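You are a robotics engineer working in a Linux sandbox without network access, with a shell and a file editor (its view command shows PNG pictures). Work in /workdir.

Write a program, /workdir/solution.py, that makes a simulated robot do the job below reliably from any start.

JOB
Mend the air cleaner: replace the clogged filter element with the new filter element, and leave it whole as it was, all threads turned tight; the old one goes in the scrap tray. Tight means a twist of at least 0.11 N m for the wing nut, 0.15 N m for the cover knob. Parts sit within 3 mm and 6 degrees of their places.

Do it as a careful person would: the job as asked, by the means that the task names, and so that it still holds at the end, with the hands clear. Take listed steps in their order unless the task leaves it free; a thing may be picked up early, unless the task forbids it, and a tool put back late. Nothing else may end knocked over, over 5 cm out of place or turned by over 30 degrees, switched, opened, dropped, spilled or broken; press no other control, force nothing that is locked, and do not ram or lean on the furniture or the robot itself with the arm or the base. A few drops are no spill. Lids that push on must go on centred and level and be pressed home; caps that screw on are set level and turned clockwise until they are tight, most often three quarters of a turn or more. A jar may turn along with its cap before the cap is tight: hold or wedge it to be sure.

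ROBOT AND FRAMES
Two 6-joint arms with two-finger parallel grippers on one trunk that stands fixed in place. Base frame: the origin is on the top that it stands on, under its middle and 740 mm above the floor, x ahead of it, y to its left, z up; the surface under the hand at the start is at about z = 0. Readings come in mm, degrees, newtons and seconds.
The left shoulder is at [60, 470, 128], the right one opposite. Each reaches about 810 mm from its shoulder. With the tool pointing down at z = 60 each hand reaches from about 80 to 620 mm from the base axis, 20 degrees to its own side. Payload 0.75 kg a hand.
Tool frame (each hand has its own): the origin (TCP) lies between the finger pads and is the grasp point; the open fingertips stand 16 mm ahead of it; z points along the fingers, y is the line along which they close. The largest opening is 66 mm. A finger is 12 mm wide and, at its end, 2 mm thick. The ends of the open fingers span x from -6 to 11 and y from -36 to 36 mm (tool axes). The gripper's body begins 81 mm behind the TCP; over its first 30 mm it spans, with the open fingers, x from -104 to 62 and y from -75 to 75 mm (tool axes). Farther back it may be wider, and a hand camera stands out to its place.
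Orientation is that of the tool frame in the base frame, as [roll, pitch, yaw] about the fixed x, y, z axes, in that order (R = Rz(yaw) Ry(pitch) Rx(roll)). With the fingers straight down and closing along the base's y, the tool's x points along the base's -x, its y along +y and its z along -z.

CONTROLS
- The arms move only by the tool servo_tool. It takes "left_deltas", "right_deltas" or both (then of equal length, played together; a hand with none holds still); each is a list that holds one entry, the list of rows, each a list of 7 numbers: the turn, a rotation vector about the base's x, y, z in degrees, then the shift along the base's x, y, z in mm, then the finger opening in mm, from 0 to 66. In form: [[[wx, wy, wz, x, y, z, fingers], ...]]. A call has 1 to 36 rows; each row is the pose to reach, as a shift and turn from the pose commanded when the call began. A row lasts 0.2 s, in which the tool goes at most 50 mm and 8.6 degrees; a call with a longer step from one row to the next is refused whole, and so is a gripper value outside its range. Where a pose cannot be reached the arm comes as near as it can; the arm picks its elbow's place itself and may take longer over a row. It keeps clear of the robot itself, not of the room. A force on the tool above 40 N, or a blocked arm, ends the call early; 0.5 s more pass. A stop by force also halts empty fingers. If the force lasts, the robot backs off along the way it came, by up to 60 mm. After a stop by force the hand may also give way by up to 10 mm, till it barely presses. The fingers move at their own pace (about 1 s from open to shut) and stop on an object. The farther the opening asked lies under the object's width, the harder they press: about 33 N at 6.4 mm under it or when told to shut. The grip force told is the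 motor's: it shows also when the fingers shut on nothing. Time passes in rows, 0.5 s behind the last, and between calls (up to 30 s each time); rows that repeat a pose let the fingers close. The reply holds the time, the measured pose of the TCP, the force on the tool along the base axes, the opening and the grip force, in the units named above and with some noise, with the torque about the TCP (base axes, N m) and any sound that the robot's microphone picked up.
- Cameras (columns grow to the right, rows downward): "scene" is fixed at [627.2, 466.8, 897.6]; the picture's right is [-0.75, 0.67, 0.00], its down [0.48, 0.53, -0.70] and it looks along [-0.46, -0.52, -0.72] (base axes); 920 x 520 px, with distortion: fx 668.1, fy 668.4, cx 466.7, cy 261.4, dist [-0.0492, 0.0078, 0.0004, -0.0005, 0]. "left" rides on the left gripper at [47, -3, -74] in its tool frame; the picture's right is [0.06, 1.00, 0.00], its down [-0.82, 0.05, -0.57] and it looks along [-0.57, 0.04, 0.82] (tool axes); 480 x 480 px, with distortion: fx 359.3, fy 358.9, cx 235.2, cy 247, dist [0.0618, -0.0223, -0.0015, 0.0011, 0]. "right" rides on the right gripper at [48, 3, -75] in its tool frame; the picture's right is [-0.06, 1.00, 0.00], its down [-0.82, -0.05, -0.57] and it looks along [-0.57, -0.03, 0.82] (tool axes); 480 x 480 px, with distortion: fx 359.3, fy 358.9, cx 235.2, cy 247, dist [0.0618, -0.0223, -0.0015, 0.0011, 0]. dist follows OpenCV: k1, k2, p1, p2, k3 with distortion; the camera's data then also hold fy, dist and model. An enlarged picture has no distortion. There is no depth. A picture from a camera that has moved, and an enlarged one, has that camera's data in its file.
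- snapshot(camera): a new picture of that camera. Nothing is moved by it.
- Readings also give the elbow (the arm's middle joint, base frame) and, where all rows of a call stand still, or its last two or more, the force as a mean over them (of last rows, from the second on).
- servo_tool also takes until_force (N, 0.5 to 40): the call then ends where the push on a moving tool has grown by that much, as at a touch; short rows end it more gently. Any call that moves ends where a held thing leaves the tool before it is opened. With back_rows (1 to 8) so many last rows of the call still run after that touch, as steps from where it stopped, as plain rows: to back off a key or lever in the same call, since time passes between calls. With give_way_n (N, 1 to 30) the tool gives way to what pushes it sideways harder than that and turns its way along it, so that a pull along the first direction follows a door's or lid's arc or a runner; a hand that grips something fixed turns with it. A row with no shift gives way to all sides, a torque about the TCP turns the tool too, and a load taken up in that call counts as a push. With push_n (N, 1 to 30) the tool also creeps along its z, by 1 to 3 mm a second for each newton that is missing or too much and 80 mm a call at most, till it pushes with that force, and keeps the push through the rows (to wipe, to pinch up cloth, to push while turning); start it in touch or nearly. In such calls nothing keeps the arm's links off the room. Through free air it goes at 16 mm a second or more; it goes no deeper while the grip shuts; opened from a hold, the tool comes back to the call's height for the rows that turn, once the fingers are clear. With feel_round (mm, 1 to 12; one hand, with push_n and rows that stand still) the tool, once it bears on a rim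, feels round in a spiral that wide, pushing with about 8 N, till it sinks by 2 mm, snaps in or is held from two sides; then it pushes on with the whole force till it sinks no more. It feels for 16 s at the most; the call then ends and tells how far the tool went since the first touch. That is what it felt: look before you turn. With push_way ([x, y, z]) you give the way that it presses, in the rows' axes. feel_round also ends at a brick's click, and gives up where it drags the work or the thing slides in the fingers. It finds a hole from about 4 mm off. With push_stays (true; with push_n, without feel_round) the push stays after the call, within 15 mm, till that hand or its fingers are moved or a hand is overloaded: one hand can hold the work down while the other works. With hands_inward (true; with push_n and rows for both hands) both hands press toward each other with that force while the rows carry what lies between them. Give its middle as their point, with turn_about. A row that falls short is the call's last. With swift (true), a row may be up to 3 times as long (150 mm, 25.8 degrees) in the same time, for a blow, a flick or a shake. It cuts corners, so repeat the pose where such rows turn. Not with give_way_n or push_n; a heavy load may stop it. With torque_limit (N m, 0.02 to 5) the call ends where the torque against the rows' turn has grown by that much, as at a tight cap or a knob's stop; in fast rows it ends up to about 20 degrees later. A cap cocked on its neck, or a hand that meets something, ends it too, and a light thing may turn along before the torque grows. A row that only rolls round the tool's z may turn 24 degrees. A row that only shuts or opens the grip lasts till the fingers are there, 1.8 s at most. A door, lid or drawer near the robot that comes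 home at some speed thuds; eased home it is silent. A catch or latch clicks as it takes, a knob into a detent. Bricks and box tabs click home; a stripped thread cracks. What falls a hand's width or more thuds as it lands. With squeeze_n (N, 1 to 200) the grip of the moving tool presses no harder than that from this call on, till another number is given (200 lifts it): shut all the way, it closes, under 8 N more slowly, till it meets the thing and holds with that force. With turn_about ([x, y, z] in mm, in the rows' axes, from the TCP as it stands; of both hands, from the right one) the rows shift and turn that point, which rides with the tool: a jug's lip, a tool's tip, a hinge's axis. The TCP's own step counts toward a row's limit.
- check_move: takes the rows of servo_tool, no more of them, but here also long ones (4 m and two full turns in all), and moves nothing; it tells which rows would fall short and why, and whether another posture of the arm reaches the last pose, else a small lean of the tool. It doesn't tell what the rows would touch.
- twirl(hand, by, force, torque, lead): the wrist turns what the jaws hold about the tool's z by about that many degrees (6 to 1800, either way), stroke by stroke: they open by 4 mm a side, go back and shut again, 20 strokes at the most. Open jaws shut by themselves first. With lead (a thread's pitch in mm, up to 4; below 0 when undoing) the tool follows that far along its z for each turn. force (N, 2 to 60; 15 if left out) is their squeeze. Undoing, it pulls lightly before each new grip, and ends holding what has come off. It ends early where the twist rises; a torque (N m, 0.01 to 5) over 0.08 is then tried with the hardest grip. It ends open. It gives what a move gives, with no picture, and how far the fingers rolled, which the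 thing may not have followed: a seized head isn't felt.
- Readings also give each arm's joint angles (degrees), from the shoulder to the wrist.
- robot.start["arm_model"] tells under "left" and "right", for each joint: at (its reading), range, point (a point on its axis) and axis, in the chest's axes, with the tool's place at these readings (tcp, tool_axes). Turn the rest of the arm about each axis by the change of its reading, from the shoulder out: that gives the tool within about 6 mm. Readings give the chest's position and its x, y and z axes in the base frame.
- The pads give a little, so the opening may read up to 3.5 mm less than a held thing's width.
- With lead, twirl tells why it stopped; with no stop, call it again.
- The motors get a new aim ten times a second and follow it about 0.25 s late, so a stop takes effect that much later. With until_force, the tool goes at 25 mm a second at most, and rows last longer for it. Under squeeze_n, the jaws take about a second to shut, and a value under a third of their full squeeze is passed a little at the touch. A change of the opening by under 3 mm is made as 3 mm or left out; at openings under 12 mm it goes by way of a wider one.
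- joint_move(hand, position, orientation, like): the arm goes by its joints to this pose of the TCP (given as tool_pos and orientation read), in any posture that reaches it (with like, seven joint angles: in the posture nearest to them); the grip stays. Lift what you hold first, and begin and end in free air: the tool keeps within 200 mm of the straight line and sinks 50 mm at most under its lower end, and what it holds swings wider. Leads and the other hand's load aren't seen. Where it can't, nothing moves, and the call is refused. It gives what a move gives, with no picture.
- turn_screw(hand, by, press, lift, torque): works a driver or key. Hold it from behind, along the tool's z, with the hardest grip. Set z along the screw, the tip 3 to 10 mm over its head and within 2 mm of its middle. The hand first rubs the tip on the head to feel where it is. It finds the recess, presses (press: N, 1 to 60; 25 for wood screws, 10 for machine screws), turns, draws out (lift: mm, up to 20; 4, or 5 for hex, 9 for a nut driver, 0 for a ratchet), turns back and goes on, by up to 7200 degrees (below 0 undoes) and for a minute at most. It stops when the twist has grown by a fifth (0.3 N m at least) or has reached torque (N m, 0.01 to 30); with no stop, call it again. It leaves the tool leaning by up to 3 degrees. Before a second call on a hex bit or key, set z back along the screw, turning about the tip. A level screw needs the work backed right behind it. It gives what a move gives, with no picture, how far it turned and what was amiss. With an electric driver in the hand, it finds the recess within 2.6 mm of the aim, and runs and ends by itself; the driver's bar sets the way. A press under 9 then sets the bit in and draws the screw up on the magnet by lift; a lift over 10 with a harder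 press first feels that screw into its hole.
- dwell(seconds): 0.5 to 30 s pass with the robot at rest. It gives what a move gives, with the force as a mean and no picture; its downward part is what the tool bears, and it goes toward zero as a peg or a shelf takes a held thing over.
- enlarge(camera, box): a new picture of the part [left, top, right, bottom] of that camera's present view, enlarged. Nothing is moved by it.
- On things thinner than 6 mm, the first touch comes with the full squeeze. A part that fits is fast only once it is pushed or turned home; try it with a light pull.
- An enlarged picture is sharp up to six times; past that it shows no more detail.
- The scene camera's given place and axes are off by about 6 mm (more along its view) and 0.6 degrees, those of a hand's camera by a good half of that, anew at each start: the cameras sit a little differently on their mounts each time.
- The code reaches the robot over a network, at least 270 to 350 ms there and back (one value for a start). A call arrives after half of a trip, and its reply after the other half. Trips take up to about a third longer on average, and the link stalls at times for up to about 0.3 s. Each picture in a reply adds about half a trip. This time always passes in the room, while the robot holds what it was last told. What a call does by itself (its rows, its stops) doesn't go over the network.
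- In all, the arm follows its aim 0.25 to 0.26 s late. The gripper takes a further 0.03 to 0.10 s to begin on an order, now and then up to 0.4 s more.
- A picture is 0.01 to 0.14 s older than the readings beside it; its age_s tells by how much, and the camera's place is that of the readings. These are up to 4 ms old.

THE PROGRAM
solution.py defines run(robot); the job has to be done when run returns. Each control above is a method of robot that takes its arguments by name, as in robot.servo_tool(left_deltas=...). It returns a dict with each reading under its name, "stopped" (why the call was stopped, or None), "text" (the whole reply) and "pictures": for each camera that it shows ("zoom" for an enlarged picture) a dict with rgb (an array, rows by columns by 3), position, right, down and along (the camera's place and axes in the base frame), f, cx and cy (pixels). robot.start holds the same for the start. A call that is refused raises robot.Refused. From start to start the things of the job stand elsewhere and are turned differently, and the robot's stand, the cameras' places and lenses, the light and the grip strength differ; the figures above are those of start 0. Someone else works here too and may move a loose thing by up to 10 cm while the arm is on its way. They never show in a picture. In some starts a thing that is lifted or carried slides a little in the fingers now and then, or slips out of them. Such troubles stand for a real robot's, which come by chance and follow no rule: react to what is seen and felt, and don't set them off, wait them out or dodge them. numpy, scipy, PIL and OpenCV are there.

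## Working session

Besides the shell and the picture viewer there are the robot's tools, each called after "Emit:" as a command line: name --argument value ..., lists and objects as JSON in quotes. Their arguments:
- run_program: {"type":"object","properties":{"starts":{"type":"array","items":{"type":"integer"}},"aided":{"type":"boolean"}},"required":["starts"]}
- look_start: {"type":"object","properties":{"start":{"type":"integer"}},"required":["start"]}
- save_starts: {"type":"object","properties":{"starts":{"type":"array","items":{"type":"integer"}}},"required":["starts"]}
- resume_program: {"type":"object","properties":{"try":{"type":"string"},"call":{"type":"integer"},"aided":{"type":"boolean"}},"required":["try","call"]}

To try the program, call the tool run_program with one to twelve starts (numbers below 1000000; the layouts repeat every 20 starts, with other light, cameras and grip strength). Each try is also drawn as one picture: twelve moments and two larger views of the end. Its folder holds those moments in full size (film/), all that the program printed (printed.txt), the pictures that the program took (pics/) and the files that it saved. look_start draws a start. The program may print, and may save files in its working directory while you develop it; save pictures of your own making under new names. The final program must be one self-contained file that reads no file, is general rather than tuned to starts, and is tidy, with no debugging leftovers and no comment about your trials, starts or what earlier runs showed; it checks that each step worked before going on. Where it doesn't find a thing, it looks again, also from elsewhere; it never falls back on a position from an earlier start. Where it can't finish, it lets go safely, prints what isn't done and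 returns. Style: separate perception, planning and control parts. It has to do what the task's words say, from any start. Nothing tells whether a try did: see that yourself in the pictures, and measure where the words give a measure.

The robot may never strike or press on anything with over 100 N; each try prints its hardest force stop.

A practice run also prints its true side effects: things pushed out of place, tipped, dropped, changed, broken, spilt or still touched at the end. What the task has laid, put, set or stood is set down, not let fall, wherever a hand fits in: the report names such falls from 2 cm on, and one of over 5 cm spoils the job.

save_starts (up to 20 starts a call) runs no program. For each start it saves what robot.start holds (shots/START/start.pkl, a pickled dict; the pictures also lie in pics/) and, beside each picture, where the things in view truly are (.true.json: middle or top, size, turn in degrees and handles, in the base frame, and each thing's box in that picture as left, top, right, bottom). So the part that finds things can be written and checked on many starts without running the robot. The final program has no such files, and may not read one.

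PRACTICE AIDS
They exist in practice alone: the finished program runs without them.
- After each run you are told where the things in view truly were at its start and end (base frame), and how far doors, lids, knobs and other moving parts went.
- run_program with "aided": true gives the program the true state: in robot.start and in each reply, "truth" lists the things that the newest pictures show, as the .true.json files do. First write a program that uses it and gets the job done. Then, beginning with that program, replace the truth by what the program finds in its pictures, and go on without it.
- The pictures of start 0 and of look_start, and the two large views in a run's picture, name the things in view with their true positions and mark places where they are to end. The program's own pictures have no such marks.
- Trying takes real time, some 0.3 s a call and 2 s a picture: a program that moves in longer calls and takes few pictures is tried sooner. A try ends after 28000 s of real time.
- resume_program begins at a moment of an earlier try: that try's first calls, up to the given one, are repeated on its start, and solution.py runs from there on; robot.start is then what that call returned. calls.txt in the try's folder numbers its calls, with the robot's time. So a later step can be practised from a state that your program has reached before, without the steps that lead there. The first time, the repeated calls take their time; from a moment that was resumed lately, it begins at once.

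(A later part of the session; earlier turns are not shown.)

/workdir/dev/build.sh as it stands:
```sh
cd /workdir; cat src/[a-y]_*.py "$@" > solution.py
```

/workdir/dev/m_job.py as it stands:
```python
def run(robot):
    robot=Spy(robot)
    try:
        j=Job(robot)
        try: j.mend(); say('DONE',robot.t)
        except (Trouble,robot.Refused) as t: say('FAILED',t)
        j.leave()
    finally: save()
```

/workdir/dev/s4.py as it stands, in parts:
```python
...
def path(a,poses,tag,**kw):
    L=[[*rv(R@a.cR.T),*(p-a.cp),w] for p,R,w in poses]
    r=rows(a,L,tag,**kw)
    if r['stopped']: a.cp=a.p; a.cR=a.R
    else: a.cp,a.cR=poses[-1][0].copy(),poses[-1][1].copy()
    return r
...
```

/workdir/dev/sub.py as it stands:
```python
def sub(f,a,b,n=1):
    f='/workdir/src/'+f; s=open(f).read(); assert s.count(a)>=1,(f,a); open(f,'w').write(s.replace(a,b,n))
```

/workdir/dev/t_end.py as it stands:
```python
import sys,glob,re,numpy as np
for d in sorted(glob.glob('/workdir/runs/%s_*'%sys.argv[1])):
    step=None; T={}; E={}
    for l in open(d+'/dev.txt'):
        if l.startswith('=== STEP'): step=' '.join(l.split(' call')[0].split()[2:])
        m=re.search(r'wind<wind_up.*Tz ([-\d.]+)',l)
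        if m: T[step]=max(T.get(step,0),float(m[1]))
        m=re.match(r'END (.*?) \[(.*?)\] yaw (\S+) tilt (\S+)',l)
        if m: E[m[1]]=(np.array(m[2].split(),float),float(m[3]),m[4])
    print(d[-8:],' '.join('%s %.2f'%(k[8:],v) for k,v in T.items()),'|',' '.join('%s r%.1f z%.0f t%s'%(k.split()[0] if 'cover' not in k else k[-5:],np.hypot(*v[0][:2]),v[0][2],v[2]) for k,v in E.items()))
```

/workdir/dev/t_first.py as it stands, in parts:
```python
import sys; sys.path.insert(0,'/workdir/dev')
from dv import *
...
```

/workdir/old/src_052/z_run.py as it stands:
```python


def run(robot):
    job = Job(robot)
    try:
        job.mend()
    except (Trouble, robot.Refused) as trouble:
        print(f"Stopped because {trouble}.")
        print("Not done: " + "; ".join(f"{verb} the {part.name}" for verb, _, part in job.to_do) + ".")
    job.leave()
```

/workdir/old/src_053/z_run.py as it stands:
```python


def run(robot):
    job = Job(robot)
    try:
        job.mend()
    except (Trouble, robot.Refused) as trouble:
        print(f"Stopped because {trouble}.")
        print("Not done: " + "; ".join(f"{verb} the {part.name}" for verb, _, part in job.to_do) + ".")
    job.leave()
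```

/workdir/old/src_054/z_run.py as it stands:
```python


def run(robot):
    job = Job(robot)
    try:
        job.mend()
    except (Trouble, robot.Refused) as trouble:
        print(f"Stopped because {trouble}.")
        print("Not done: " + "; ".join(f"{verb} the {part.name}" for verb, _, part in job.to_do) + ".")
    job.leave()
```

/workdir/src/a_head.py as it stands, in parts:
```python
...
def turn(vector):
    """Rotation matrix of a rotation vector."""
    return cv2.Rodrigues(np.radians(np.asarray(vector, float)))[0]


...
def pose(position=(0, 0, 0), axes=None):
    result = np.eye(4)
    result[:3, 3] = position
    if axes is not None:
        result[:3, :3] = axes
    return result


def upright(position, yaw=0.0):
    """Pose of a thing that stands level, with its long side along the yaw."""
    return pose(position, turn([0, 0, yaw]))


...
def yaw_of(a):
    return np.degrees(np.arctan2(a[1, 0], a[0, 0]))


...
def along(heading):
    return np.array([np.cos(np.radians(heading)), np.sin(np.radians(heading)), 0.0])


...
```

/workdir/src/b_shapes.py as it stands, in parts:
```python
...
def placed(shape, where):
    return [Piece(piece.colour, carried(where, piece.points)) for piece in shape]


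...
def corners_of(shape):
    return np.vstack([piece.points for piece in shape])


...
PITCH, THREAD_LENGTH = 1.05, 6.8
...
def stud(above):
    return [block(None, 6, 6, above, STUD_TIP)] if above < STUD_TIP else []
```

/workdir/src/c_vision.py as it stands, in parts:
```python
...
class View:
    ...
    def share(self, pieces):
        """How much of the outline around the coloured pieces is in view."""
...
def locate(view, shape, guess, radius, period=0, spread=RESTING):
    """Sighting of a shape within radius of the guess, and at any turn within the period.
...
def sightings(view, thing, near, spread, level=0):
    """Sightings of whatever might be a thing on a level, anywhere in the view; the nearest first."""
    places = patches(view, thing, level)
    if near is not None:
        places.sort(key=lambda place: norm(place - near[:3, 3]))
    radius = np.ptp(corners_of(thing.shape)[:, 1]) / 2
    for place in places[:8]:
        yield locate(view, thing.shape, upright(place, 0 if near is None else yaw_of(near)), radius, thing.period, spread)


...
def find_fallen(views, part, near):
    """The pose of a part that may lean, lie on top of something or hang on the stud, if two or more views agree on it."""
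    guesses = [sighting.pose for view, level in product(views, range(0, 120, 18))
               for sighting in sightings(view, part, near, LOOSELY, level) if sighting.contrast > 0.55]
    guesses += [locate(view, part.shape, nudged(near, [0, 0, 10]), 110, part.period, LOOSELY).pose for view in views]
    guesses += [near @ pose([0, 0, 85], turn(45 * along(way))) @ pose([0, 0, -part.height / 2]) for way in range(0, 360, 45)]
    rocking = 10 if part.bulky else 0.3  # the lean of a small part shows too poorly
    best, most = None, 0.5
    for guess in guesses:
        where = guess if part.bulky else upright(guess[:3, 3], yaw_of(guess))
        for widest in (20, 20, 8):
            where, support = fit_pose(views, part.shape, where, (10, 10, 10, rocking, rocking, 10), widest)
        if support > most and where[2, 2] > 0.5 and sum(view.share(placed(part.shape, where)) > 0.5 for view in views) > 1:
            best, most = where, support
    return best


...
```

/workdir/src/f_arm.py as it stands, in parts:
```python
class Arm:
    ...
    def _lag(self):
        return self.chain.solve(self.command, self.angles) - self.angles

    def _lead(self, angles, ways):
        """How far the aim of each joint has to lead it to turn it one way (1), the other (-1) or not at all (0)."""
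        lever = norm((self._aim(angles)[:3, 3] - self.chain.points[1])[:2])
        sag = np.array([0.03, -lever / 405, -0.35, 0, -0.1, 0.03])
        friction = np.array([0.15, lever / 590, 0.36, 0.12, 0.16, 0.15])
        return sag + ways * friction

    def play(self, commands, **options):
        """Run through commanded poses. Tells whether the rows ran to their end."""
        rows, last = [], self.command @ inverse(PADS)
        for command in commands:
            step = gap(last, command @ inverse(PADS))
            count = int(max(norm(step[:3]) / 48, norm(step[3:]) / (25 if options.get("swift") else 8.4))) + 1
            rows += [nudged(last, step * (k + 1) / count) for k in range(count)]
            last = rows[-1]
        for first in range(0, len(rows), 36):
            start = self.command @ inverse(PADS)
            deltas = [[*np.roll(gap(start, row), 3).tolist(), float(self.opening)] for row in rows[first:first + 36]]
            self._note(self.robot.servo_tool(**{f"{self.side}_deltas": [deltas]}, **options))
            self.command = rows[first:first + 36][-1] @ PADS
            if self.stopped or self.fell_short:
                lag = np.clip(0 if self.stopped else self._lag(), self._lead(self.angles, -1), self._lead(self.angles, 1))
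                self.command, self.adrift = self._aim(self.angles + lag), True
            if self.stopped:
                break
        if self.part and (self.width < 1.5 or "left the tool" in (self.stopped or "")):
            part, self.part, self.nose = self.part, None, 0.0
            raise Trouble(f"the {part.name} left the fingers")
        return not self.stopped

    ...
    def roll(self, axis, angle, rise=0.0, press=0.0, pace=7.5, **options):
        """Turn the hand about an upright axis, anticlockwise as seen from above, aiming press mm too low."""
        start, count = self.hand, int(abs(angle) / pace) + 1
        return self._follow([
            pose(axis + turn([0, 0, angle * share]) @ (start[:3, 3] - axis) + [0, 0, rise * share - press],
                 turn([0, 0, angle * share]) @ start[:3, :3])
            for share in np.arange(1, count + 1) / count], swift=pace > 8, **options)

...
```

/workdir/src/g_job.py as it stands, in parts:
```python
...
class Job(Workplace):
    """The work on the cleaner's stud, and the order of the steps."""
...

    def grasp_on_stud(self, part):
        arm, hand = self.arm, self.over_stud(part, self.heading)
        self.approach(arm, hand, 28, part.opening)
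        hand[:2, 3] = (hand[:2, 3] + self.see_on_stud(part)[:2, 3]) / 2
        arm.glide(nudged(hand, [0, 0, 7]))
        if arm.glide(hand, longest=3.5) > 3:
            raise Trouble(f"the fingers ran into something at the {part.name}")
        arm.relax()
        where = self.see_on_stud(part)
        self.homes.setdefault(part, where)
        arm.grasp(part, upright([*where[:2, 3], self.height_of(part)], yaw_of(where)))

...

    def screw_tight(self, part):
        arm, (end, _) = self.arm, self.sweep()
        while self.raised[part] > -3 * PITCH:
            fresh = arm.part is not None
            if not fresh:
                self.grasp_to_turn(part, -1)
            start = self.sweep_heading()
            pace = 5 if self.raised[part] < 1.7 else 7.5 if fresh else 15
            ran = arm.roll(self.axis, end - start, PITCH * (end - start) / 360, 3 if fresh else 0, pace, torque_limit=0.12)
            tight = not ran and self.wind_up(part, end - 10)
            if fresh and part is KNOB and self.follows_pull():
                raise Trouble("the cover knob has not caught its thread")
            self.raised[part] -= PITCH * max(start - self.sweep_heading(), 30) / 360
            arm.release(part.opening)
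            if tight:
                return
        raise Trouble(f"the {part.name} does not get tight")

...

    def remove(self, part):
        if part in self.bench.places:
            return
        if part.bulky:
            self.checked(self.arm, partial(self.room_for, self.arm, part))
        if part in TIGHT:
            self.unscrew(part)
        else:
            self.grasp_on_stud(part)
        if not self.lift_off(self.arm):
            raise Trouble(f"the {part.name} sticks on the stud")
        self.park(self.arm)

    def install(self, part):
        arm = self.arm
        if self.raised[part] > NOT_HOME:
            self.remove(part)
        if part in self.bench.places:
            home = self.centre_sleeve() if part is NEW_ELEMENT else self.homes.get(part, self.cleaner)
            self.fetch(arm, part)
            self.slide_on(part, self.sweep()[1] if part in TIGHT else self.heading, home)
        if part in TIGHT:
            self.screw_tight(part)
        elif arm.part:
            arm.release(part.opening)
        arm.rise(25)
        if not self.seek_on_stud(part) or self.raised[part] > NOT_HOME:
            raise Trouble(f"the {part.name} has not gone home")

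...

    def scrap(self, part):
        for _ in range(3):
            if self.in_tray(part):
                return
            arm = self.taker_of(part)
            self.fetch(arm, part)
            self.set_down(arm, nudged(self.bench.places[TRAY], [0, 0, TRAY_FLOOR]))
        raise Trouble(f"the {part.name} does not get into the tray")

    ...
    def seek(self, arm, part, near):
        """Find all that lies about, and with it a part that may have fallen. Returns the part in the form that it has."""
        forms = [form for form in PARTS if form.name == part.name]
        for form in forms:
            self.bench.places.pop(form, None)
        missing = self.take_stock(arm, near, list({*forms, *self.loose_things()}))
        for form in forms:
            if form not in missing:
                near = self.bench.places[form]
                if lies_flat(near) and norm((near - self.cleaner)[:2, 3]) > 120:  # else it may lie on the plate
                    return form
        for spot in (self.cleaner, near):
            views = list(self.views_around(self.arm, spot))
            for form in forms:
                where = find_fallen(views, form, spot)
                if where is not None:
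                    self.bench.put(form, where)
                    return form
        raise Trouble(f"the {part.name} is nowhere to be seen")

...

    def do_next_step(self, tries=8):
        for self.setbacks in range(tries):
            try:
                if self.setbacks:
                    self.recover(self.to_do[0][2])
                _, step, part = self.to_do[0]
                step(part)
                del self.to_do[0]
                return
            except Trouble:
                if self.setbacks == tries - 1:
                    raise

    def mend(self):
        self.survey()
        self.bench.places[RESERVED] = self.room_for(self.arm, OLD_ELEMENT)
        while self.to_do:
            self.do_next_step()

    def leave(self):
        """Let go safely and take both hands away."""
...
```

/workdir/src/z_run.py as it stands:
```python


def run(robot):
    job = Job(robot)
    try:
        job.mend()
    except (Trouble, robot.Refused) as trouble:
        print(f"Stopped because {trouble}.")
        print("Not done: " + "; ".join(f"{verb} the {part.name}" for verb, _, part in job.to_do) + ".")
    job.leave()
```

```bash
cd /workdir && python - <<'E'
import sys; sys.path.insert(0,'/workdir/dev')
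from sub import sub
sub('c_vision.py','''    radius = np.ptp(corners_of(thing.shape)[:, 1]) / 2
    for place in places[:8]:
        yield locate(view, thing.shape, upright(place, 0 if near is None else yaw_of(near)), radius, thing.period, spread)
''','''    radius, yaw = np.ptp(corners_of(thing.shape)[:, 1]) / 2, 0 if near is None else yaw_of(near)
    for place in places[:8]:
        yield locate(view, thing.shape, upright(place, yaw), radius, thing.period, spread)
''')
sub('c_vision.py','"""The pose of a part that may lean, lie on top of something or hang on the stud, if two or more views agree on it."""','"""The pose of a part that may lean, lie on top of something or hang on the stud, if several views agree on it."""')
sub('c_vision.py','''    guesses += [near @ pose([0, 0, 85], turn(45 * along(way))) @ pose([0, 0, -part.height / 2]) for way in range(0, 360, 45)]
''','''    guesses += [near @ pose([0, 0, 85], turn(45 * along(way))) @ pose([0, 0, -part.height / 2])
                for way in range(0, 360, 45)]
''')
sub('c_vision.py','''        if support > most and where[2, 2] > 0.5 and sum(view.share(placed(part.shape, where)) > 0.5 for view in views) > 1:
            best, most = where, support
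''','''        if support > most and where[2, 2] > 0.5:
            if sum(view.share(placed(part.shape, where)) > 0.5 for view in views) > 1:
                best, most = where, support
''')
sub('f_arm.py','''                lag = np.clip(0 if self.stopped else self._lag(), self._lead(self.angles, -1), self._lead(self.angles, 1))
''','''                band = self._lead(self.angles, -1), self._lead(self.angles, 1)
                lag = np.clip(0 if self.stopped else self._lag(), *band)
''')
sub('g_job.py','''            ran = arm.roll(self.axis, end - start, PITCH * (end - start) / 360, 3 if fresh else 0, pace, torque_limit=0.12)
''','''            angle = end - start
            ran = arm.roll(self.axis, angle, PITCH * angle / 360, 3 if fresh else 0, pace, torque_limit=0.12)
''')
sub('g_job.py','"""Find all that lies about, and with it a part that may have fallen. Returns the part in the form that it has."""','"""Find all that lies about, and with it a part that may have fallen. Returns the part in its present form."""')
sub('g_job.py','''    def grasp_on_stud(self, part):
''','''    def grasp_on_stud(self, part):
        """Take hold of a part that lies loose on the stud."""
''')
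sub('g_job.py','''    def screw_tight(self, part):
''','''    def screw_tight(self, part):
        """Turn a part down its thread stroke by stroke, until the twist shows that it is tight."""
''')
sub('g_job.py','''    def remove(self, part):
''','''    def remove(self, part):
        """Take a part off the cleaner and stand it on the bench."""
''')
sub('g_job.py','''    def install(self, part):
''','''    def install(self, part):
        """Put a part on the cleaner, tighten it if it has a thread, and see that it is home."""
''')
sub('g_job.py','''    def scrap(self, part):
''','''    def scrap(self, part):
        """Stand a part in the tray, and see that it is in there."""
''')
sub('g_job.py','''    def do_next_step(self, tries=8):
''','''    def do_next_step(self, tries=8):
        """Do the first step on the list. After a setback, take stock and begin it anew."""
''')
open('src/z_run.py','w').write('''

def run(robot):
    job = Job(robot)
    try:
        job.mend()
    except Exception as trouble:  # whatever it is, the hands have to let go safely
        print(f"Stopped: {trouble}.")
        print("Not done: " + "; ".join(f"{verb} the {part.name}" for verb, _, part in job.to_do) + ".")
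    job.leave()
''')
E
awk 'length>120 {print FILENAME":"FNR": "length}' src/*.py; sh dev/build.sh dev/hook.py dev/m_job.py && python -c "import solution"
```

```text
(no output)
```

Emit:
run_program --starts '[622,623,624,625,626,627,628,630,631,634,636,639]' --aided true

```text
start 622: the program ran to its end; ended at 1873 s after 1285 calls; force stops 0; side effects: none; picture: runs/056_start622/film.png
truly, at the start (base frame, mm): new filter element middle [54.0, -270.0, 23.0], turned -132.0 degrees; air cleaner cover middle [120.0, -120.0, 68.0], turned 90.0 degrees; cover knob middle [120.0, -120.0, 121.0], turned 90.0 degrees; scrap top [0.0, 150.0, 4.0], turned 90.0 degrees
truly, at the end (base frame, mm): air cleaner cover middle [120.0, -119.0, 68.0], turned 90.0 degrees; cover knob middle [120.0, -120.0, 121.0], turned -105.0 degrees; clogged filter element middle [-2.0, 155.0, 27.0], turned 89.0 degrees; scrap top [0.0, 150.0, 4.0], turned 90.0 degrees; scrap tray middle [0.0, 150.0, 15.0], turned 90.0 degrees

start 623: the program ran to its end; ended at 1802 s after 1301 calls; force stops 0; side effects: none; picture: runs/056_start623/film.png
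truly, at the start (base frame, mm): new filter element middle [213.0, 212.0, 23.0], turned -123.0 degrees; air cleaner cover middle [180.0, 20.0, 68.0], turned -90.0 degrees; cover knob middle [180.0, 20.0, 121.0], turned -90.0 degrees; scrap top [300.0, -250.0, 4.0], turned -90.0 degrees; leaflet middle [503.0, 149.0, 133.0], turned -108.0 degrees; scrap tray middle [300.0, -250.0, 15.0], turned -90.0 degrees
truly, at the end (base frame, mm): air cleaner cover middle [180.0, 19.0, 68.0], turned -90.0 degrees; cover knob middle [180.0, 20.0, 121.0], turned -86.0 degrees; clogged filter element middle [299.0, -250.0, 27.0], turned -90.0 degrees; scrap top [300.0, -250.0, 4.0], turned -90.0 degrees; scrap tray middle [300.0, -250.0, 15.0], turned -90.0 degrees; leaflet middle [503.0, 149.0, 133.0], turned -108.0 degrees

start 624: the program ran to its end; ended at 1806 s after 1220 calls; force stops 0; side effects: none; picture: runs/056_start624/film.png
truly, at the start (base frame, mm): new filter element middle [121.0, 232.0, 23.0], turned 23.0 degrees; air cleaner cover middle [180.0, 20.0, 68.0], turned -90.0 degrees; cover knob middle [180.0, 20.0, 121.0], turned -90.0 degrees; scrap top [300.0, -250.0, 4.0], turned -90.0 degrees; scrap tray middle [300.0, -250.0, 15.0], turned -90.0 degrees; leaflet middle [571.0, -17.0, 133.0], turned -96.0 degrees
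truly, at the end (base frame, mm): air cleaner cover middle [180.0, 20.0, 68.0], turned -90.0 degrees; cover knob middle [180.0, 20.0, 121.0], turned -88.0 degrees; clogged filter element middle [300.0, -248.0, 27.0], turned -90.0 degrees; scrap top [300.0, -250.0, 4.0], turned -90.0 degrees; scrap tray middle [300.0, -250.0, 15.0], turned -90.0 degrees

start 625: the program ran to its end; ended at 1749 s after 1204 calls; force stops 0; side effects: none; picture: runs/056_start625/film.png
truly, at the start (base frame, mm): new filter element middle [307.0, -102.0, 23.0], turned -172.0 degrees; air cleaner cover middle [170.0, -20.0, 68.0], turned 90.0 degrees; cover knob middle [170.0, -20.0, 121.0], turned 90.0 degrees; scrap top [50.0, 250.0, 4.0], turned 90.0 degrees; scrap tray middle [50.0, 250.0, 15.0], turned 90.0 degrees
truly, at the end (base frame, mm): air cleaner cover middle [170.0, -20.0, 68.0], turned 91.0 degrees; cover knob middle [170.0, -20.0, 121.0], turned -109.0 degrees; clogged filter element middle [50.0, 248.0, 27.0], turned 90.0 degrees; scrap top [50.0, 250.0, 4.0], turned 90.0 degrees; scrap tray middle [50.0, 250.0, 15.0], turned 90.0 degrees

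start 626: the program ran to its end; ended at 1814 s after 1249 calls; force stops 0; side effects: none; picture: runs/056_start626/film.png
truly, at the start (base frame, mm): new filter element middle [338.0, 220.0, 23.0], turned 36.0 degrees; air cleaner cover middle [230.0, 70.0, 68.0], turned -90.0 degrees; cover knob middle [230.0, 70.0, 121.0], turned -90.0 degrees; scrap top [350.0, -200.0, 4.0], turned -90.0 degrees; leaflet middle [522.0, 189.0, 133.0], turned -90.0 degrees; scrap tray middle [350.0, -200.0, 15.0], turned -90.0 degrees
truly, at the end (base frame, mm): air cleaner cover middle [230.0, 69.0, 68.0], turned -91.0 degrees; cover knob middle [230.0, 70.0, 121.0], turned -98.0 degrees; clogged filter element middle [349.0, -201.0, 27.0], turned -90.0 degrees; scrap top [350.0, -200.0, 4.0], turned -90.0 degrees; scrap tray middle [350.0, -200.0, 15.0], turned -90.0 degrees; leaflet middle [522.0, 189.0, 133.0], turned -90.0 degrees

start 627: the program ran to its end; ended at 1808 s after 1253 calls; force stops 0; side effects: none; picture: runs/056_start627/film.png
truly, at the start (base frame, mm): new filter element middle [370.0, 182.0, 23.0], turned -126.0 degrees; air cleaner cover middle [230.0, 70.0, 68.0], turned -90.0 degrees; cover knob middle [230.0, 70.0, 121.0], turned -90.0 degrees; scrap top [350.0, -200.0, 4.0], turned -90.0 degrees; scrap tray middle [350.0, -200.0, 15.0], turned -90.0 degrees; leaflet middle [627.0, 146.0, 133.0], turned -88.0 degrees
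truly, at the end (base frame, mm): air cleaner cover middle [230.0, 69.0, 68.0], turned -90.0 degrees; cover knob middle [230.0, 70.0, 121.0], turned -96.0 degrees; clogged filter element middle [350.0, -200.0, 27.0], turned -90.0 degrees; scrap top [350.0, -200.0, 4.0], turned -90.0 degrees; scrap tray middle [350.0, -200.0, 15.0], turned -90.0 degrees

start 628: the program ran to its end; ended at 1807 s after 1229 calls; force stops 0; side effects: none; picture: runs/056_start628/film.png
truly, at the start (base frame, mm): new filter element middle [313.0, 246.0, 23.0], turned 17.0 degrees; air cleaner cover middle [230.0, 70.0, 68.0], turned -90.0 degrees; cover knob middle [230.0, 70.0, 121.0], turned -90.0 degrees; scrap top [350.0, -200.0, 4.0], turned -90.0 degrees; scrap tray middle [350.0, -200.0, 15.0], turned -90.0 degrees; leaflet middle [563.0, 10.0, 133.0], turned -92.0 degrees
truly, at the end (base frame, mm): air cleaner cover middle [230.0, 69.0, 68.0], turned -90.0 degrees; cover knob middle [230.0, 70.0, 121.0], turned -93.0 degrees; clogged filter element middle [349.0, -201.0, 27.0], turned -90.0 degrees; scrap top [350.0, -200.0, 4.0], turned -90.0 degrees; scrap tray middle [350.0, -200.0, 15.0], turned -90.0 degrees

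start 630: the program ran to its end; ended at 1771 s after 1274 calls; force stops 0; side effects: none; picture: runs/056_start630/film.png
truly, at the start (base frame, mm): new filter element middle [345.0, 239.0, 23.0], turned 151.0 degrees; air cleaner cover middle [230.0, 70.0, 68.0], turned -90.0 degrees; cover knob middle [230.0, 70.0, 121.0], turned -90.0 degrees; scrap top [350.0, -200.0, 4.0], turned -90.0 degrees; scrap tray middle [350.0, -200.0, 15.0], turned -90.0 degrees; leaflet middle [598.0, 67.0, 133.0], turned -82.0 degrees
truly, at the end (base frame, mm): air cleaner cover middle [230.0, 69.0, 68.0], turned -90.0 degrees; cover knob middle [230.0, 70.0, 121.0], turned -98.0 degrees; clogged filter element middle [352.0, -200.0, 27.0], turned -90.0 degrees; scrap top [350.0, -200.0, 4.0], turned -90.0 degrees; scrap tray middle [350.0, -200.0, 15.0], turned -90.0 degrees

start 631: the program ran to its end; ended at 1821 s after 1219 calls; force stops 0; side effects: none; picture: runs/056_start631/film.png
truly, at the start (base frame, mm): new filter element middle [64.0, -262.0, 23.0], turned 171.0 degrees; air cleaner cover middle [220.0, -20.0, 68.0], turned 90.0 degrees; cover knob middle [220.0, -20.0, 121.0], turned 90.0 degrees; scrap top [100.0, 250.0, 4.0], turned 90.0 degrees; scrap tray middle [100.0, 250.0, 15.0], turned 90.0 degrees
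truly, at the end (base frame, mm): air cleaner cover middle [220.0, -20.0, 68.0], turned 89.0 degrees; cover knob middle [220.0, -20.0, 121.0], turned -114.0 degrees; clogged filter element middle [98.0, 250.0, 27.0], turned 90.0 degrees; scrap top [100.0, 250.0, 4.0], turned 90.0 degrees; scrap tray middle [100.0, 250.0, 15.0], turned 90.0 degrees

start 634: the program ran to its end; ended at 1743 s after 1211 calls; force stops 0; side effects: none; picture: runs/056_start634/film.png
truly, at the start (base frame, mm): new filter element middle [61.0, -198.0, 23.0], turned 92.0 degrees; air cleaner cover middle [170.0, -120.0, 68.0], turned 90.0 degrees; cover knob middle [170.0, -120.0, 121.0], turned 90.0 degrees; scrap top [50.0, 150.0, 4.0], turned 90.0 degrees
truly, at the end (base frame, mm): air cleaner cover middle [170.0, -120.0, 68.0], turned 90.0 degrees; cover knob middle [170.0, -120.0, 121.0], turned -112.0 degrees; clogged filter element middle [48.0, 148.0, 27.0], turned 89.0 degrees; scrap top [50.0, 150.0, 4.0], turned 90.0 degrees; scrap tray middle [50.0, 150.0, 15.0], turned 90.0 degrees

start 636: the program ran to its end; ended at 1952 s after 1335 calls; force stops 1, the hardest at 40 N; side effects: none; picture: runs/056_start636/film.png
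truly, at the start (base frame, mm): new filter element middle [295.0, -177.0, 23.0], turned 80.0 degrees; air cleaner cover middle [220.0, -20.0, 68.0], turned 90.0 degrees; cover knob middle [220.0, -20.0, 121.0], turned 90.0 degrees; scrap tray middle [100.0, 250.0, 15.0], turned 90.0 degrees
truly, at the end (base frame, mm): air cleaner cover middle [220.0, -20.0, 68.0], turned 89.0 degrees; cover knob middle [220.0, -20.0, 121.0], turned -114.0 degrees; clogged filter element middle [98.0, 249.0, 27.0], turned 90.0 degrees; scrap top [100.0, 250.0, 4.0], turned 90.0 degrees; scrap tray middle [100.0, 250.0, 15.0], turned 90.0 degrees

start 639: the program ran to its end; ended at 1777 s after 1234 calls; force stops 0; side effects: none; picture: runs/056_start639/film.png
truly, at the start (base frame, mm): new filter element middle [359.0, 153.0, 23.0], turned -64.0 degrees; air cleaner cover middle [230.0, 70.0, 68.0], turned -90.0 degrees; cover knob middle [230.0, 70.0, 121.0], turned -90.0 degrees; scrap top [350.0, -200.0, 4.0], turned -90.0 degrees; scrap tray middle [350.0, -200.0, 15.0], turned -90.0 degrees; leaflet middle [603.0, 168.0, 133.0], turned -85.0 degrees
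truly, at the end (base frame, mm): air cleaner cover middle [230.0, 70.0, 68.0], turned -90.0 degrees; cover knob middle [230.0, 70.0, 121.0], turned -95.0 degrees; clogged filter element middle [349.0, -200.0, 27.0], turned -90.0 degrees; scrap top [350.0, -200.0, 4.0], turned -90.0 degrees; scrap tray middle [350.0, -200.0, 15.0], turned -90.0 degrees
```

```bash
cd /workdir; cp -r src old/src_056; grep -E '!!! (TROUBLE|DROPPED|RECOVERED)|^(FAILED)' runs/056_*/dev.txt | sed 's/runs.056_start//; s/.dev.txt//' | cut -c1-150; grep -c SURPRISE runs/056_*/dev.txt | sed 's/runs.056_start//; s/.dev.txt//' | tr '\n' ' '; echo; python dev/t_end.py 056 | cut -c1-170; grep -n -i 'force' runs/056_start636/dev.txt | cut -c1-220
```

```text
626:!!! TROUBLE see_on_bench<pick<fetch<install the wing nut is not where it was
631:!!! TROUBLE play<play<glide<lift_off the clogged filter element left the fingers
636:!!! TROUBLE slide_on<install<do_next_step<att the new filter element catches on the foam sleeve
639:!!! TROUBLE see_on_bench<pick<fetch<install the wing nut is not where it was
622:0 623:14 624:0 625:0 626:10 627:0 628:2 630:0 631:0 634:0 636:0 639:0 
start622 wing nut 0.31 cover knob 0.37 | new r1.0 z49 t0 foam r1.4 z43 t0 sealing r1.0 z76 t0 wide r0.0 z82 t0 wing r0.0 z93 t0 cover r1.0 z68 t0  knob r0.0 z121 t0
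start623 wing nut 0.34 cover knob 0.35 | new r1.0 z49 t0 foam r0.0 z43 t0 sealing r0.0 z76 t0 wide r1.0 z82 t0 wing r0.0 z93 t0 cover r1.0 z68 t0  knob r0.0 z121 t0
start624 wing nut 0.31 cover knob 0.36 | new r0.0 z49 t0 foam r0.0 z43 t0 sealing r1.0 z76 t0 wide r0.0 z82 t0 wing r0.0 z93 t0 cover r0.0 z68 t0  knob r0.0 z121 t0
start625 wing nut 0.33 cover knob 0.35 | new r1.4 z49 t0 foam r0.0 z43 t0 sealing r1.0 z76 t0 wide r0.0 z82 t0 wing r0.0 z93 t0 cover r0.0 z68 t0  knob r0.0 z121 t0
start626 wing nut 0.32 cover knob 0.37 | new r0.0 z49 t0 foam r0.0 z43 t0 sealing r0.0 z76 t0 wide r1.0 z82 t0 wing r0.0 z93 t0 cover r1.0 z68 t0  knob r0.0 z121 t0
start627 wing nut 0.31 cover knob 0.41 | new r1.0 z49 t0 foam r0.0 z43 t0 sealing r0.0 z76 t0 wide r1.0 z82 t0 wing r0.0 z93 t0 cover r1.0 z68 t0  knob r0.0 z121 t0
start628 wing nut 0.35 cover knob 0.37 | new r0.0 z49 t0 foam r1.0 z43 t0 sealing r1.0 z76 t0 wide r0.0 z82 t0 wing r0.0 z93 t0 cover r1.0 z68 t0  knob r0.0 z121 t0
start630 wing nut 0.36 cover knob 0.45 | new r1.0 z49 t0 foam r0.0 z43 t0 sealing r0.0 z76 t0 wide r1.0 z82 t0 wing r0.0 z93 t0 cover r1.0 z68 t0  knob r0.0 z121 t0
start631 wing nut 0.34 cover knob 0.36 | new r1.0 z49 t0 foam r1.0 z43 t0 sealing r0.0 z76 t0 wide r1.0 z82 t0 wing r0.0 z93 t0 cover r0.0 z68 t0  knob r0.0 z121 t0
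start634 wing nut 0.39 cover knob 0.35 | new r1.4 z49 t0 foam r0.0 z43 t0 sealing r1.4 z76 t0 wide r1.0 z82 t0 wing r0.0 z93 t0 cover r0.0 z68 t0  knob r0.0 z121 t0
start636 wing nut 0.31 cover knob 0.36 | new r1.4 z49 t0 foam r1.0 z43 t0 sealing r1.0 z76 t0 wide r0.0 z82 t0 wing r0.0 z93 t0 cover r0.0 z68 t0  knob r0.0 z121 t0
start639 wing nut 0.33 cover knob 0.34 | new r1.0 z49 t0 foam r1.0 z43 t0 sealing r1.0 z76 t0 wide r1.0 z82 t0 wing r0.0 z93 t0 cover r0.0 z68 t0  knob r0.0 z121 t0
989:1072 t1549 r roll<screw_tight<install [216.1 -12.6 102.1] h98 tl0.3 lag [-0.4 -0. 0. ] F [1 2 1] Tz -0.01 w 15.1 stopped in row 2 (right hand): the force on the tool passed its limit at 40 N (the readings are from af
```

```bash
cd /workdir && sed -n 975,1003p runs/056_start636/dev.txt | cut -c1-200; grep -l 'passed its limit' runs/04[89]*/dev.txt runs/05*/dev.txt | while read f; do grep -h 'passed its limit' $f | cut -c1-120 | sed "s|^|${f:5:12} |"; done; grep -n -B32 'catches on the foam' runs/056_start636/dev.txt | cut -c1-190
```

```text
1057 t1518 r glide<grasp_to_turn<screw_tight [216.2 -10.9 104.1] h96 tl0.4 lag [-0.6 0.3 -0.1] F [0 2 4] Tz -0.01 w 23.2  
1058 t1519 r glide<grasp_to_turn<screw_tight [216.4 -11.8 101. ] h96 tl0.7 lag [-0.6 0.1 0.2] F [-1 -2 2] Tz -0.02 w 23.2  
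1059 t1520 r grip<grasp<grasp_to_turn [215.6 -11.9 100.5] h97 tl0.8 lag [-0.7 0.1 0.2] F [2 6 7] Tz 0.02 w 15.4  
1060 t1533 r roll<screw_tight<install [216.2 -12. 100.2] h-83 tl0.5 lag [-1.9 0.1 -0.5] F [ 2 6 -4] Tz 0.06 w 15.4  
1061 t1534 r relax<release<screw_tight [216.2 -12. 100.1] h-83 tl0.6 lag [-1.2 -0.4 -0.1] F [2 6 0] Tz 0.03 w 15.4  
1062 t1535 r grip<release<screw_tight [216.3 -12.3 100.3] h-83 tl0.5 lag [-1.2 -0.3 -0.2] F [-1 -2 -2] Tz -0.06 w 50.4  
1063 t1538 r travel<grasp_to_turn<screw_tight [217.8 -11. 116.2] h96 tl0.1 lag [-2.1 -0.3 -0.1] F [ 1 -1 -6] Tz -0.02 w 50.4  
SEE wing nut sight_on_stud<see_on_stud c0.79 s0.84 v0.84 [215.9 -13.2 83.7] moved [-0.2 -1.4 -0.9 -0.1 -0. 6.4] ERR [-0.2 -1.3 -0.7] yaw 0.4 tilt 0.1/0
1066 t1542 r grip<grasp_to_turn<screw_tight [217.7 -10.7 117.4] h97 tl0.3 lag [-2. -0.3 -0.1] F [ 4 10 -1] Tz 0.01 w 23.2  
1067 t1543 r glide<grasp_to_turn<screw_tight [217. -10.5 115.6] h97 tl0.3 lag [-0.5 0.5 -0.5] F [2 2 4] Tz 0.05 w 23.2  
1068 t1544 r glide<grasp_to_turn<screw_tight [215.7 -11.8 110.5] h97 tl0.3 lag [-0.5 0.1 -0.1] F [0 0 4] Tz 0.02 w 23.2  
1069 t1545 r glide<grasp_to_turn<screw_tight [215.7 -11.4 106.5] h97 tl0.3 lag [-0.4 0. -0.1] F [0 1 4] Tz -0.02 w 23.2  
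1070 t1546 r glide<grasp_to_turn<screw_tight [215.8 -11. 102.5] h98 tl0.3 lag [-0.5 0.2 -0.3] F [0 0 5] Tz 0.01 w 23.2  
1071 t1547 r grip<grasp<grasp_to_turn [215.8 -11.4 101.8] h98 tl0.3 lag [-0.5 -0. -0.1] F [2 6 7] Tz 0.0 w 15.4  
1072 t1549 r roll<screw_tight<install [216.1 -12.6 102.1] h98 tl0.3 lag [-0.4 -0. 0. ] F [1 2 1] Tz -0.01 w 15.1 stopped in row 2 (right hand): the force on the tool passed its limit at 40 N (the read
1073 t1550 r wind<wind_up<screw_tight [216. -12.7 102.1] h95 tl0.4 lag [-0.4 0. -0.1] F [-2 -9 -4] Tz 0.04 w 15.1  
1074 t1551 r wind<wind_up<screw_tight [216. -12.6 102.1] h90 tl0.4 lag [-0.4 0.1 -0.1] F [-3 -9 -5] Tz 0.09 w 15.1  
1075 t1552 r wind<wind_up<screw_tight [215.9 -12.6 102. ] h86 tl0.3 lag [-0.4 -0. 0. ] F [-2 -8 -4] Tz 0.08 w 15.1  
1076 t1553 r wind<wind_up<screw_tight [215.8 -12.5 101.8] h82 tl0.4 lag [-0.4 0. -0. ] F [-1 -4 -2] Tz 0.05 w 15.1  
1077 t1554 r wind<wind_up<screw_tight [215.8 -12.6 101.8] h78 tl0.4 lag [-0.4 0. -0.1] F [1 1 0] Tz 0.01 w 15.1  
1078 t1555 r wind<wind_up<screw_tight [215.7 -12.5 101.8] h74 tl0.4 lag [-0.4 -0. 0.1] F [1 1 0] Tz 0.08 w 15.1  
1079 t1556 r wind<wind_up<screw_tight [215.6 -12.5 101.7] h70 tl0.5 lag [-0.4 -0.1 0.1] F [ 0 -1 1] Tz 0.08 w 15.1  
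1080 t1558 r wind<wind_up<screw_tight [215.4 -12.5 101.9] h67 tl0.5 lag [-0.4 -0. 0. ] F [ 3 10 4] Tz 0.04 w 15.1  
1081 t1559 r wind<wind_up<screw_tight [215.4 -12.5 101.9] h63 tl0.6 lag [-0.4 -0. -0. ] F [-2 -3 -2] Tz 0.11 w 15.1  
1082 t1560 r wind<wind_up<screw_tight [215.2 -12.4 101.9] h58 tl0.6 lag [-0.3 -0. 0. ] F [-3 -8 -4] Tz 0.05 w 15.1  
1083 t1561 r wind<wind_up<screw_tight [215.3 -12.4 101.9] h55 tl0.7 lag [-0.4 0. -0.1] F [ -4 -10 -6] Tz 0.08 w 15.1  
1084 t1562 r wind<wind_up<screw_tight [215.2 -12.2 101.9] h51 tl0.8 lag [-0.5 0.2 -0.3] F [-3 -7 -2] Tz 0.09 w 15.1  
1085 t1563 r wind<wind_up<screw_tight [215. -12.2 101.6] h47 tl0.9 lag [-0.6 0.2 -0.3] F [2 5 5] Tz 0.14 w 15.1  
1086 t1564 r wind<wind_up<screw_tight [214.9 -12.1 101.6] h43 tl1.0 lag [-0.6 0.2 -0.3] F [0 1 3] Tz 0.18 w 15.1  
048_start407 864 t1231 l hover<approach<pick [234.4 126.6 69.6] h179 tl1.4 lag [-0.3 0. -0. ] F [0 3 2] Tz -0.04 w 57.1 stopped in ro
048_start407 889 t1275 l hover<approach<pick [234.3 126.8 69.5] h178 tl1.0 lag [-0.3 0. -0. ] F [-1 3 4] Tz -0.06 w 57.1 stopped in r
049_start420 1250 t1774 r play2<hover<approach [ 172. -219.1 56. ] h90 tl19.8 lag [-0.2 0. -0. ] F [0 0 0] Tz 0.06 w 31.9 stopped in 
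052_start418 468 t671 l roll<unscrew<remove [179. 122.3 108. ] h-83 tl0.5 lag [-0.3 0. -0. ] F [ 0 5 -4] Tz -0.39 w 15.9 stopped in r
056_start636 1072 t1549 r roll<screw_tight<install [216.1 -12.6 102.1] h98 tl0.3 lag [-0.4 -0. 0. ] F [1 2 1] Tz -0.01 w 15.1 stopped
568-SEE new filter element see_on_bench<pick c0.97 s1.00 v1.00 [ 292.3 -169.1 -0.8] moved [ 0.5 -1.4 -1.9 -0.2 0. 0.2] ERR [-1.4 -1.4 -0.8] yaw 0.1 tilt 0.2/0
569-625 t909 r glide<pick<fetch [ 292. -168.8 86. ] h81 tl0.6 lag [ 0. -0.2 0.1] F [1 1 4] Tz -0.07 w 66.1  
570-626 t910 r glide<pick<fetch [ 291.5 -170. 79.4] h81 tl0.7 lag [ 0.2 -0.4 -0.1] F [1 1 5] Tz -0.02 w 66.1  
571-627 t911 r glide<pick<fetch [ 291.7 -169.6 72.2] h81 tl0.6 lag [-0. -0. -0.4] F [1 2 5] Tz 0.04 w 66.1  
572-628 t913 r glide<pick<fetch [ 292. -169.6 65.5] h81 tl0.7 lag [-0.1 -0.1 -0.4] F [1 0 4] Tz -0.06 w 66.1  
573-629 t914 r glide<pick<fetch [ 292.3 -168.4 59.2] h81 tl0.7 lag [-0.2 0.1 -0.3] F [1 1 3] Tz -0.05 w 66.1  
574-630 t915 r glide<settle<pick [ 292.7 -168.9 57. ] h81 tl0.8 lag [-0.3 0.2 -0.3] F [1 2 5] Tz -0.03 w 66.1  
575-631 t916 r glide<settle<pick [ 292. -169. 54.5] h81 tl0.9 lag [-0.2 -0.1 0.1] F [1 2 4] Tz 0.08 w 66.1  
576-632 t917 r glide<settle<pick [ 292.3 -169.3 52.8] h81 tl0.9 lag [-0.1 -0.1 -0.1] F [1 0 4] Tz -0.06 w 66.1  
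577-SEE new filter element see_on_bench<pick c0.97 s0.88 v1.00 [ 292.2 -169. -1.2] moved [-0.1 0. -0.5 0.2 -0. 0. ] ERR [-1.5 -1.4 -1.2] yaw 0.1 tilt 0.1/0
578-635 t921 r grip<grasp<pick [ 292.4 -169.1 51.8] h81 tl1.0 lag [-0.3 -0.1 0. ] F [3 4 6] Tz 0.07 w 44.5  
579-636 t923 r go_straight<rise<pick [ 292.3 -169.5 90.1] h81 tl1.1 lag [-1.7 -0.9 0.2] F [ 2 1 -8] Tz 0.01 w 44.5  
580-637 t926 r travel<fly<approach [211.7 -10.8 159.9] h91 tl0.2 lag [-0.5 -0.1 0.2] F [0 1 4] Tz 0.01 w 44.5  
581-638 t927 r hover<approach<slide_on [215. -12. 153.9] h91 tl0.2 lag [-2.1 0. 0.1] F [ 5 15 2] Tz -0.04 w 44.5  
582-639 t928 r hover<approach<slide_on [215.4 -12.5 147.6] h91 tl0.5 lag [-1.7 -0.1 0.3] F [ 5 13 2] Tz 0.01 w 44.5  
583-640 t929 r hover<approach<slide_on [215.1 -12. 139.9] h91 tl0.3 lag [-0.6 0.1 0. ] F [-1 2 4] Tz 0.03 w 44.5  
584-SEE new filter element see_held<slide_on c0.95 s0.90 v0.84 [214.9 -11.5 85.6] moved [-0.1 0.3 -0.1 0.7 0. -0. ] ERR [-0.3 -1. -1.4] yaw 0.0 tilt 0.8/1
585-SEE new filter element see_held<slide_on c0.96 s0.88 v0.84 [214.8 -11.7 85.8] moved [-0.2 0.1 0. 0.3 0.1 -0. ] ERR [-0.3 -1.1 -1.2] yaw -0.0 tilt 0.4/1
586-643 t932 r glide<slide_on<install [214.4 -12.8 133.3] h91 tl0.2 lag [-0.4 -0.4 0.3] F [1 1 4] Tz 0.0 w 44.5  
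587-644 t934 r glide<slide_on<install [215.2 -13.9 130.8] h91 tl0.4 lag [-0.4 -0.1 0.2] F [1 1 4] Tz -0.04 w 44.5  
588-645 t935 r trim<slide_on<install [214.7 -13.3 129.7] h91 tl0.4 lag [-0.9 -0.2 -0.2] F [-4 -9 -1] Tz 0.01 w 44.5  
589-646 t936 r glide<slide_on<install [213.8 -13.6 124.8] h91 tl0.4 lag [-0.2 -0.5 0.1] F [1 2 4] Tz -0.01 w 44.5  
590-647 t937 r glide<slide_on<install [214.4 -13.5 118.8] h91 tl0.7 lag [-0.3 -0.4 0.1] F [0 1 4] Tz 0.01 w 44.5  
591-648 t938 r glide<slide_on<install [214.5 -13.2 115.1] h91 tl0.7 lag [-0.3 -0.1 -0.2] F [1 2 4] Tz -0.03 w 44.5  
592-649 t939 r glide<slide_on<install [213.8 -13.1 111.5] h91 tl0.6 lag [-0.2 -0.2 -0.1] F [1 2 8] Tz 0.02 w 44.5  
593-650 t940 r glide<slide_on<install [214.8 -13.5 107.8] h91 tl0.8 lag [-0.1 -0.4 0.1] F [0 2 4] Tz 0.01 w 44.5  
594-651 t941 r glide<slide_on<install [215.3 -13.2 104.6] h91 tl0.7 lag [-0.1 -0.1 -0. ] F [2 1 6] Tz 0.06 w 45.1  
595-652 t942 r glide<slide_on<install [213.7 -12.6 98.6] h91 tl0.7 lag [-0.5 0. -0.2] F [1 2 4] Tz -0.01 w 45.4  
596-653 t944 r glide<slide_on<install [214. -13.5 94.7] h91 tl0.7 lag [-0.2 -0.4 0.1] F [4 7 9] Tz 0.05 w 45.4  
597-654 t945 r glide<slide_on<install [214.5 -13.8 99.8] h91 tl1.0 lag [-1.9 -1.4 0.8] F [ 1 2 -7] Tz 0.0 w 45.4  
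598-655 t946 r glide<slide_on<install [214.9 -12.7 103.7] h91 tl0.9 lag [-2. -0.8 0.3] F [ 1 1 -6] Tz -0.05 w 45.4  
599-SEE new filter element see_held<slide_on c0.92 s0.79 v0.84 [215.2 -10.7 53.8] moved [-0.2 1.6 2.4 2.2 0.1 2. ] ERR [ 1.9 -0.8 -2.2] yaw 2.1 tilt 2.5/8
600:!!! TROUBLE slide_on<install<do_next_step<att the new filter element catches on the foam sleeve
```

```bash
cd /workdir
sh dev/build.sh src/z_run.py && python -c "import solution" && cp solution.py old/final_057.py && grep -n -i -E 'truth|open\(|pickle|print\(|debug|trial|start [0-9]' solution.py
```

```text
446:    def outward(trial):
447:        corners = view.pixels(corners_of(scene(trial)))
550:        trials = [where @ upright([0, 0, 0], yaw) for yaw in yaws]
551:        match, where = max(((best_match(view, placed(shape, trial), reach), trial) for trial in trials),
670:    def _footprint(self, points):
695:            self.covered |= cv2.dilate(self._footprint(carried(where, corners_of(thing.shape))), np.ones((9, 9))) > 0
702:            heights = np.maximum(heights, self._footprint(piece.points) * piece.points[:, 2].max())
1787:                    print(f"While clearing the {arm.side} hand: {trouble}.")
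1795:        print(f"Stopped: {trouble}.")
1796:        print("Not done: " + "; ".join(f"{verb} the {part.name}" for verb, _, part in job.to_do) + ".")
```

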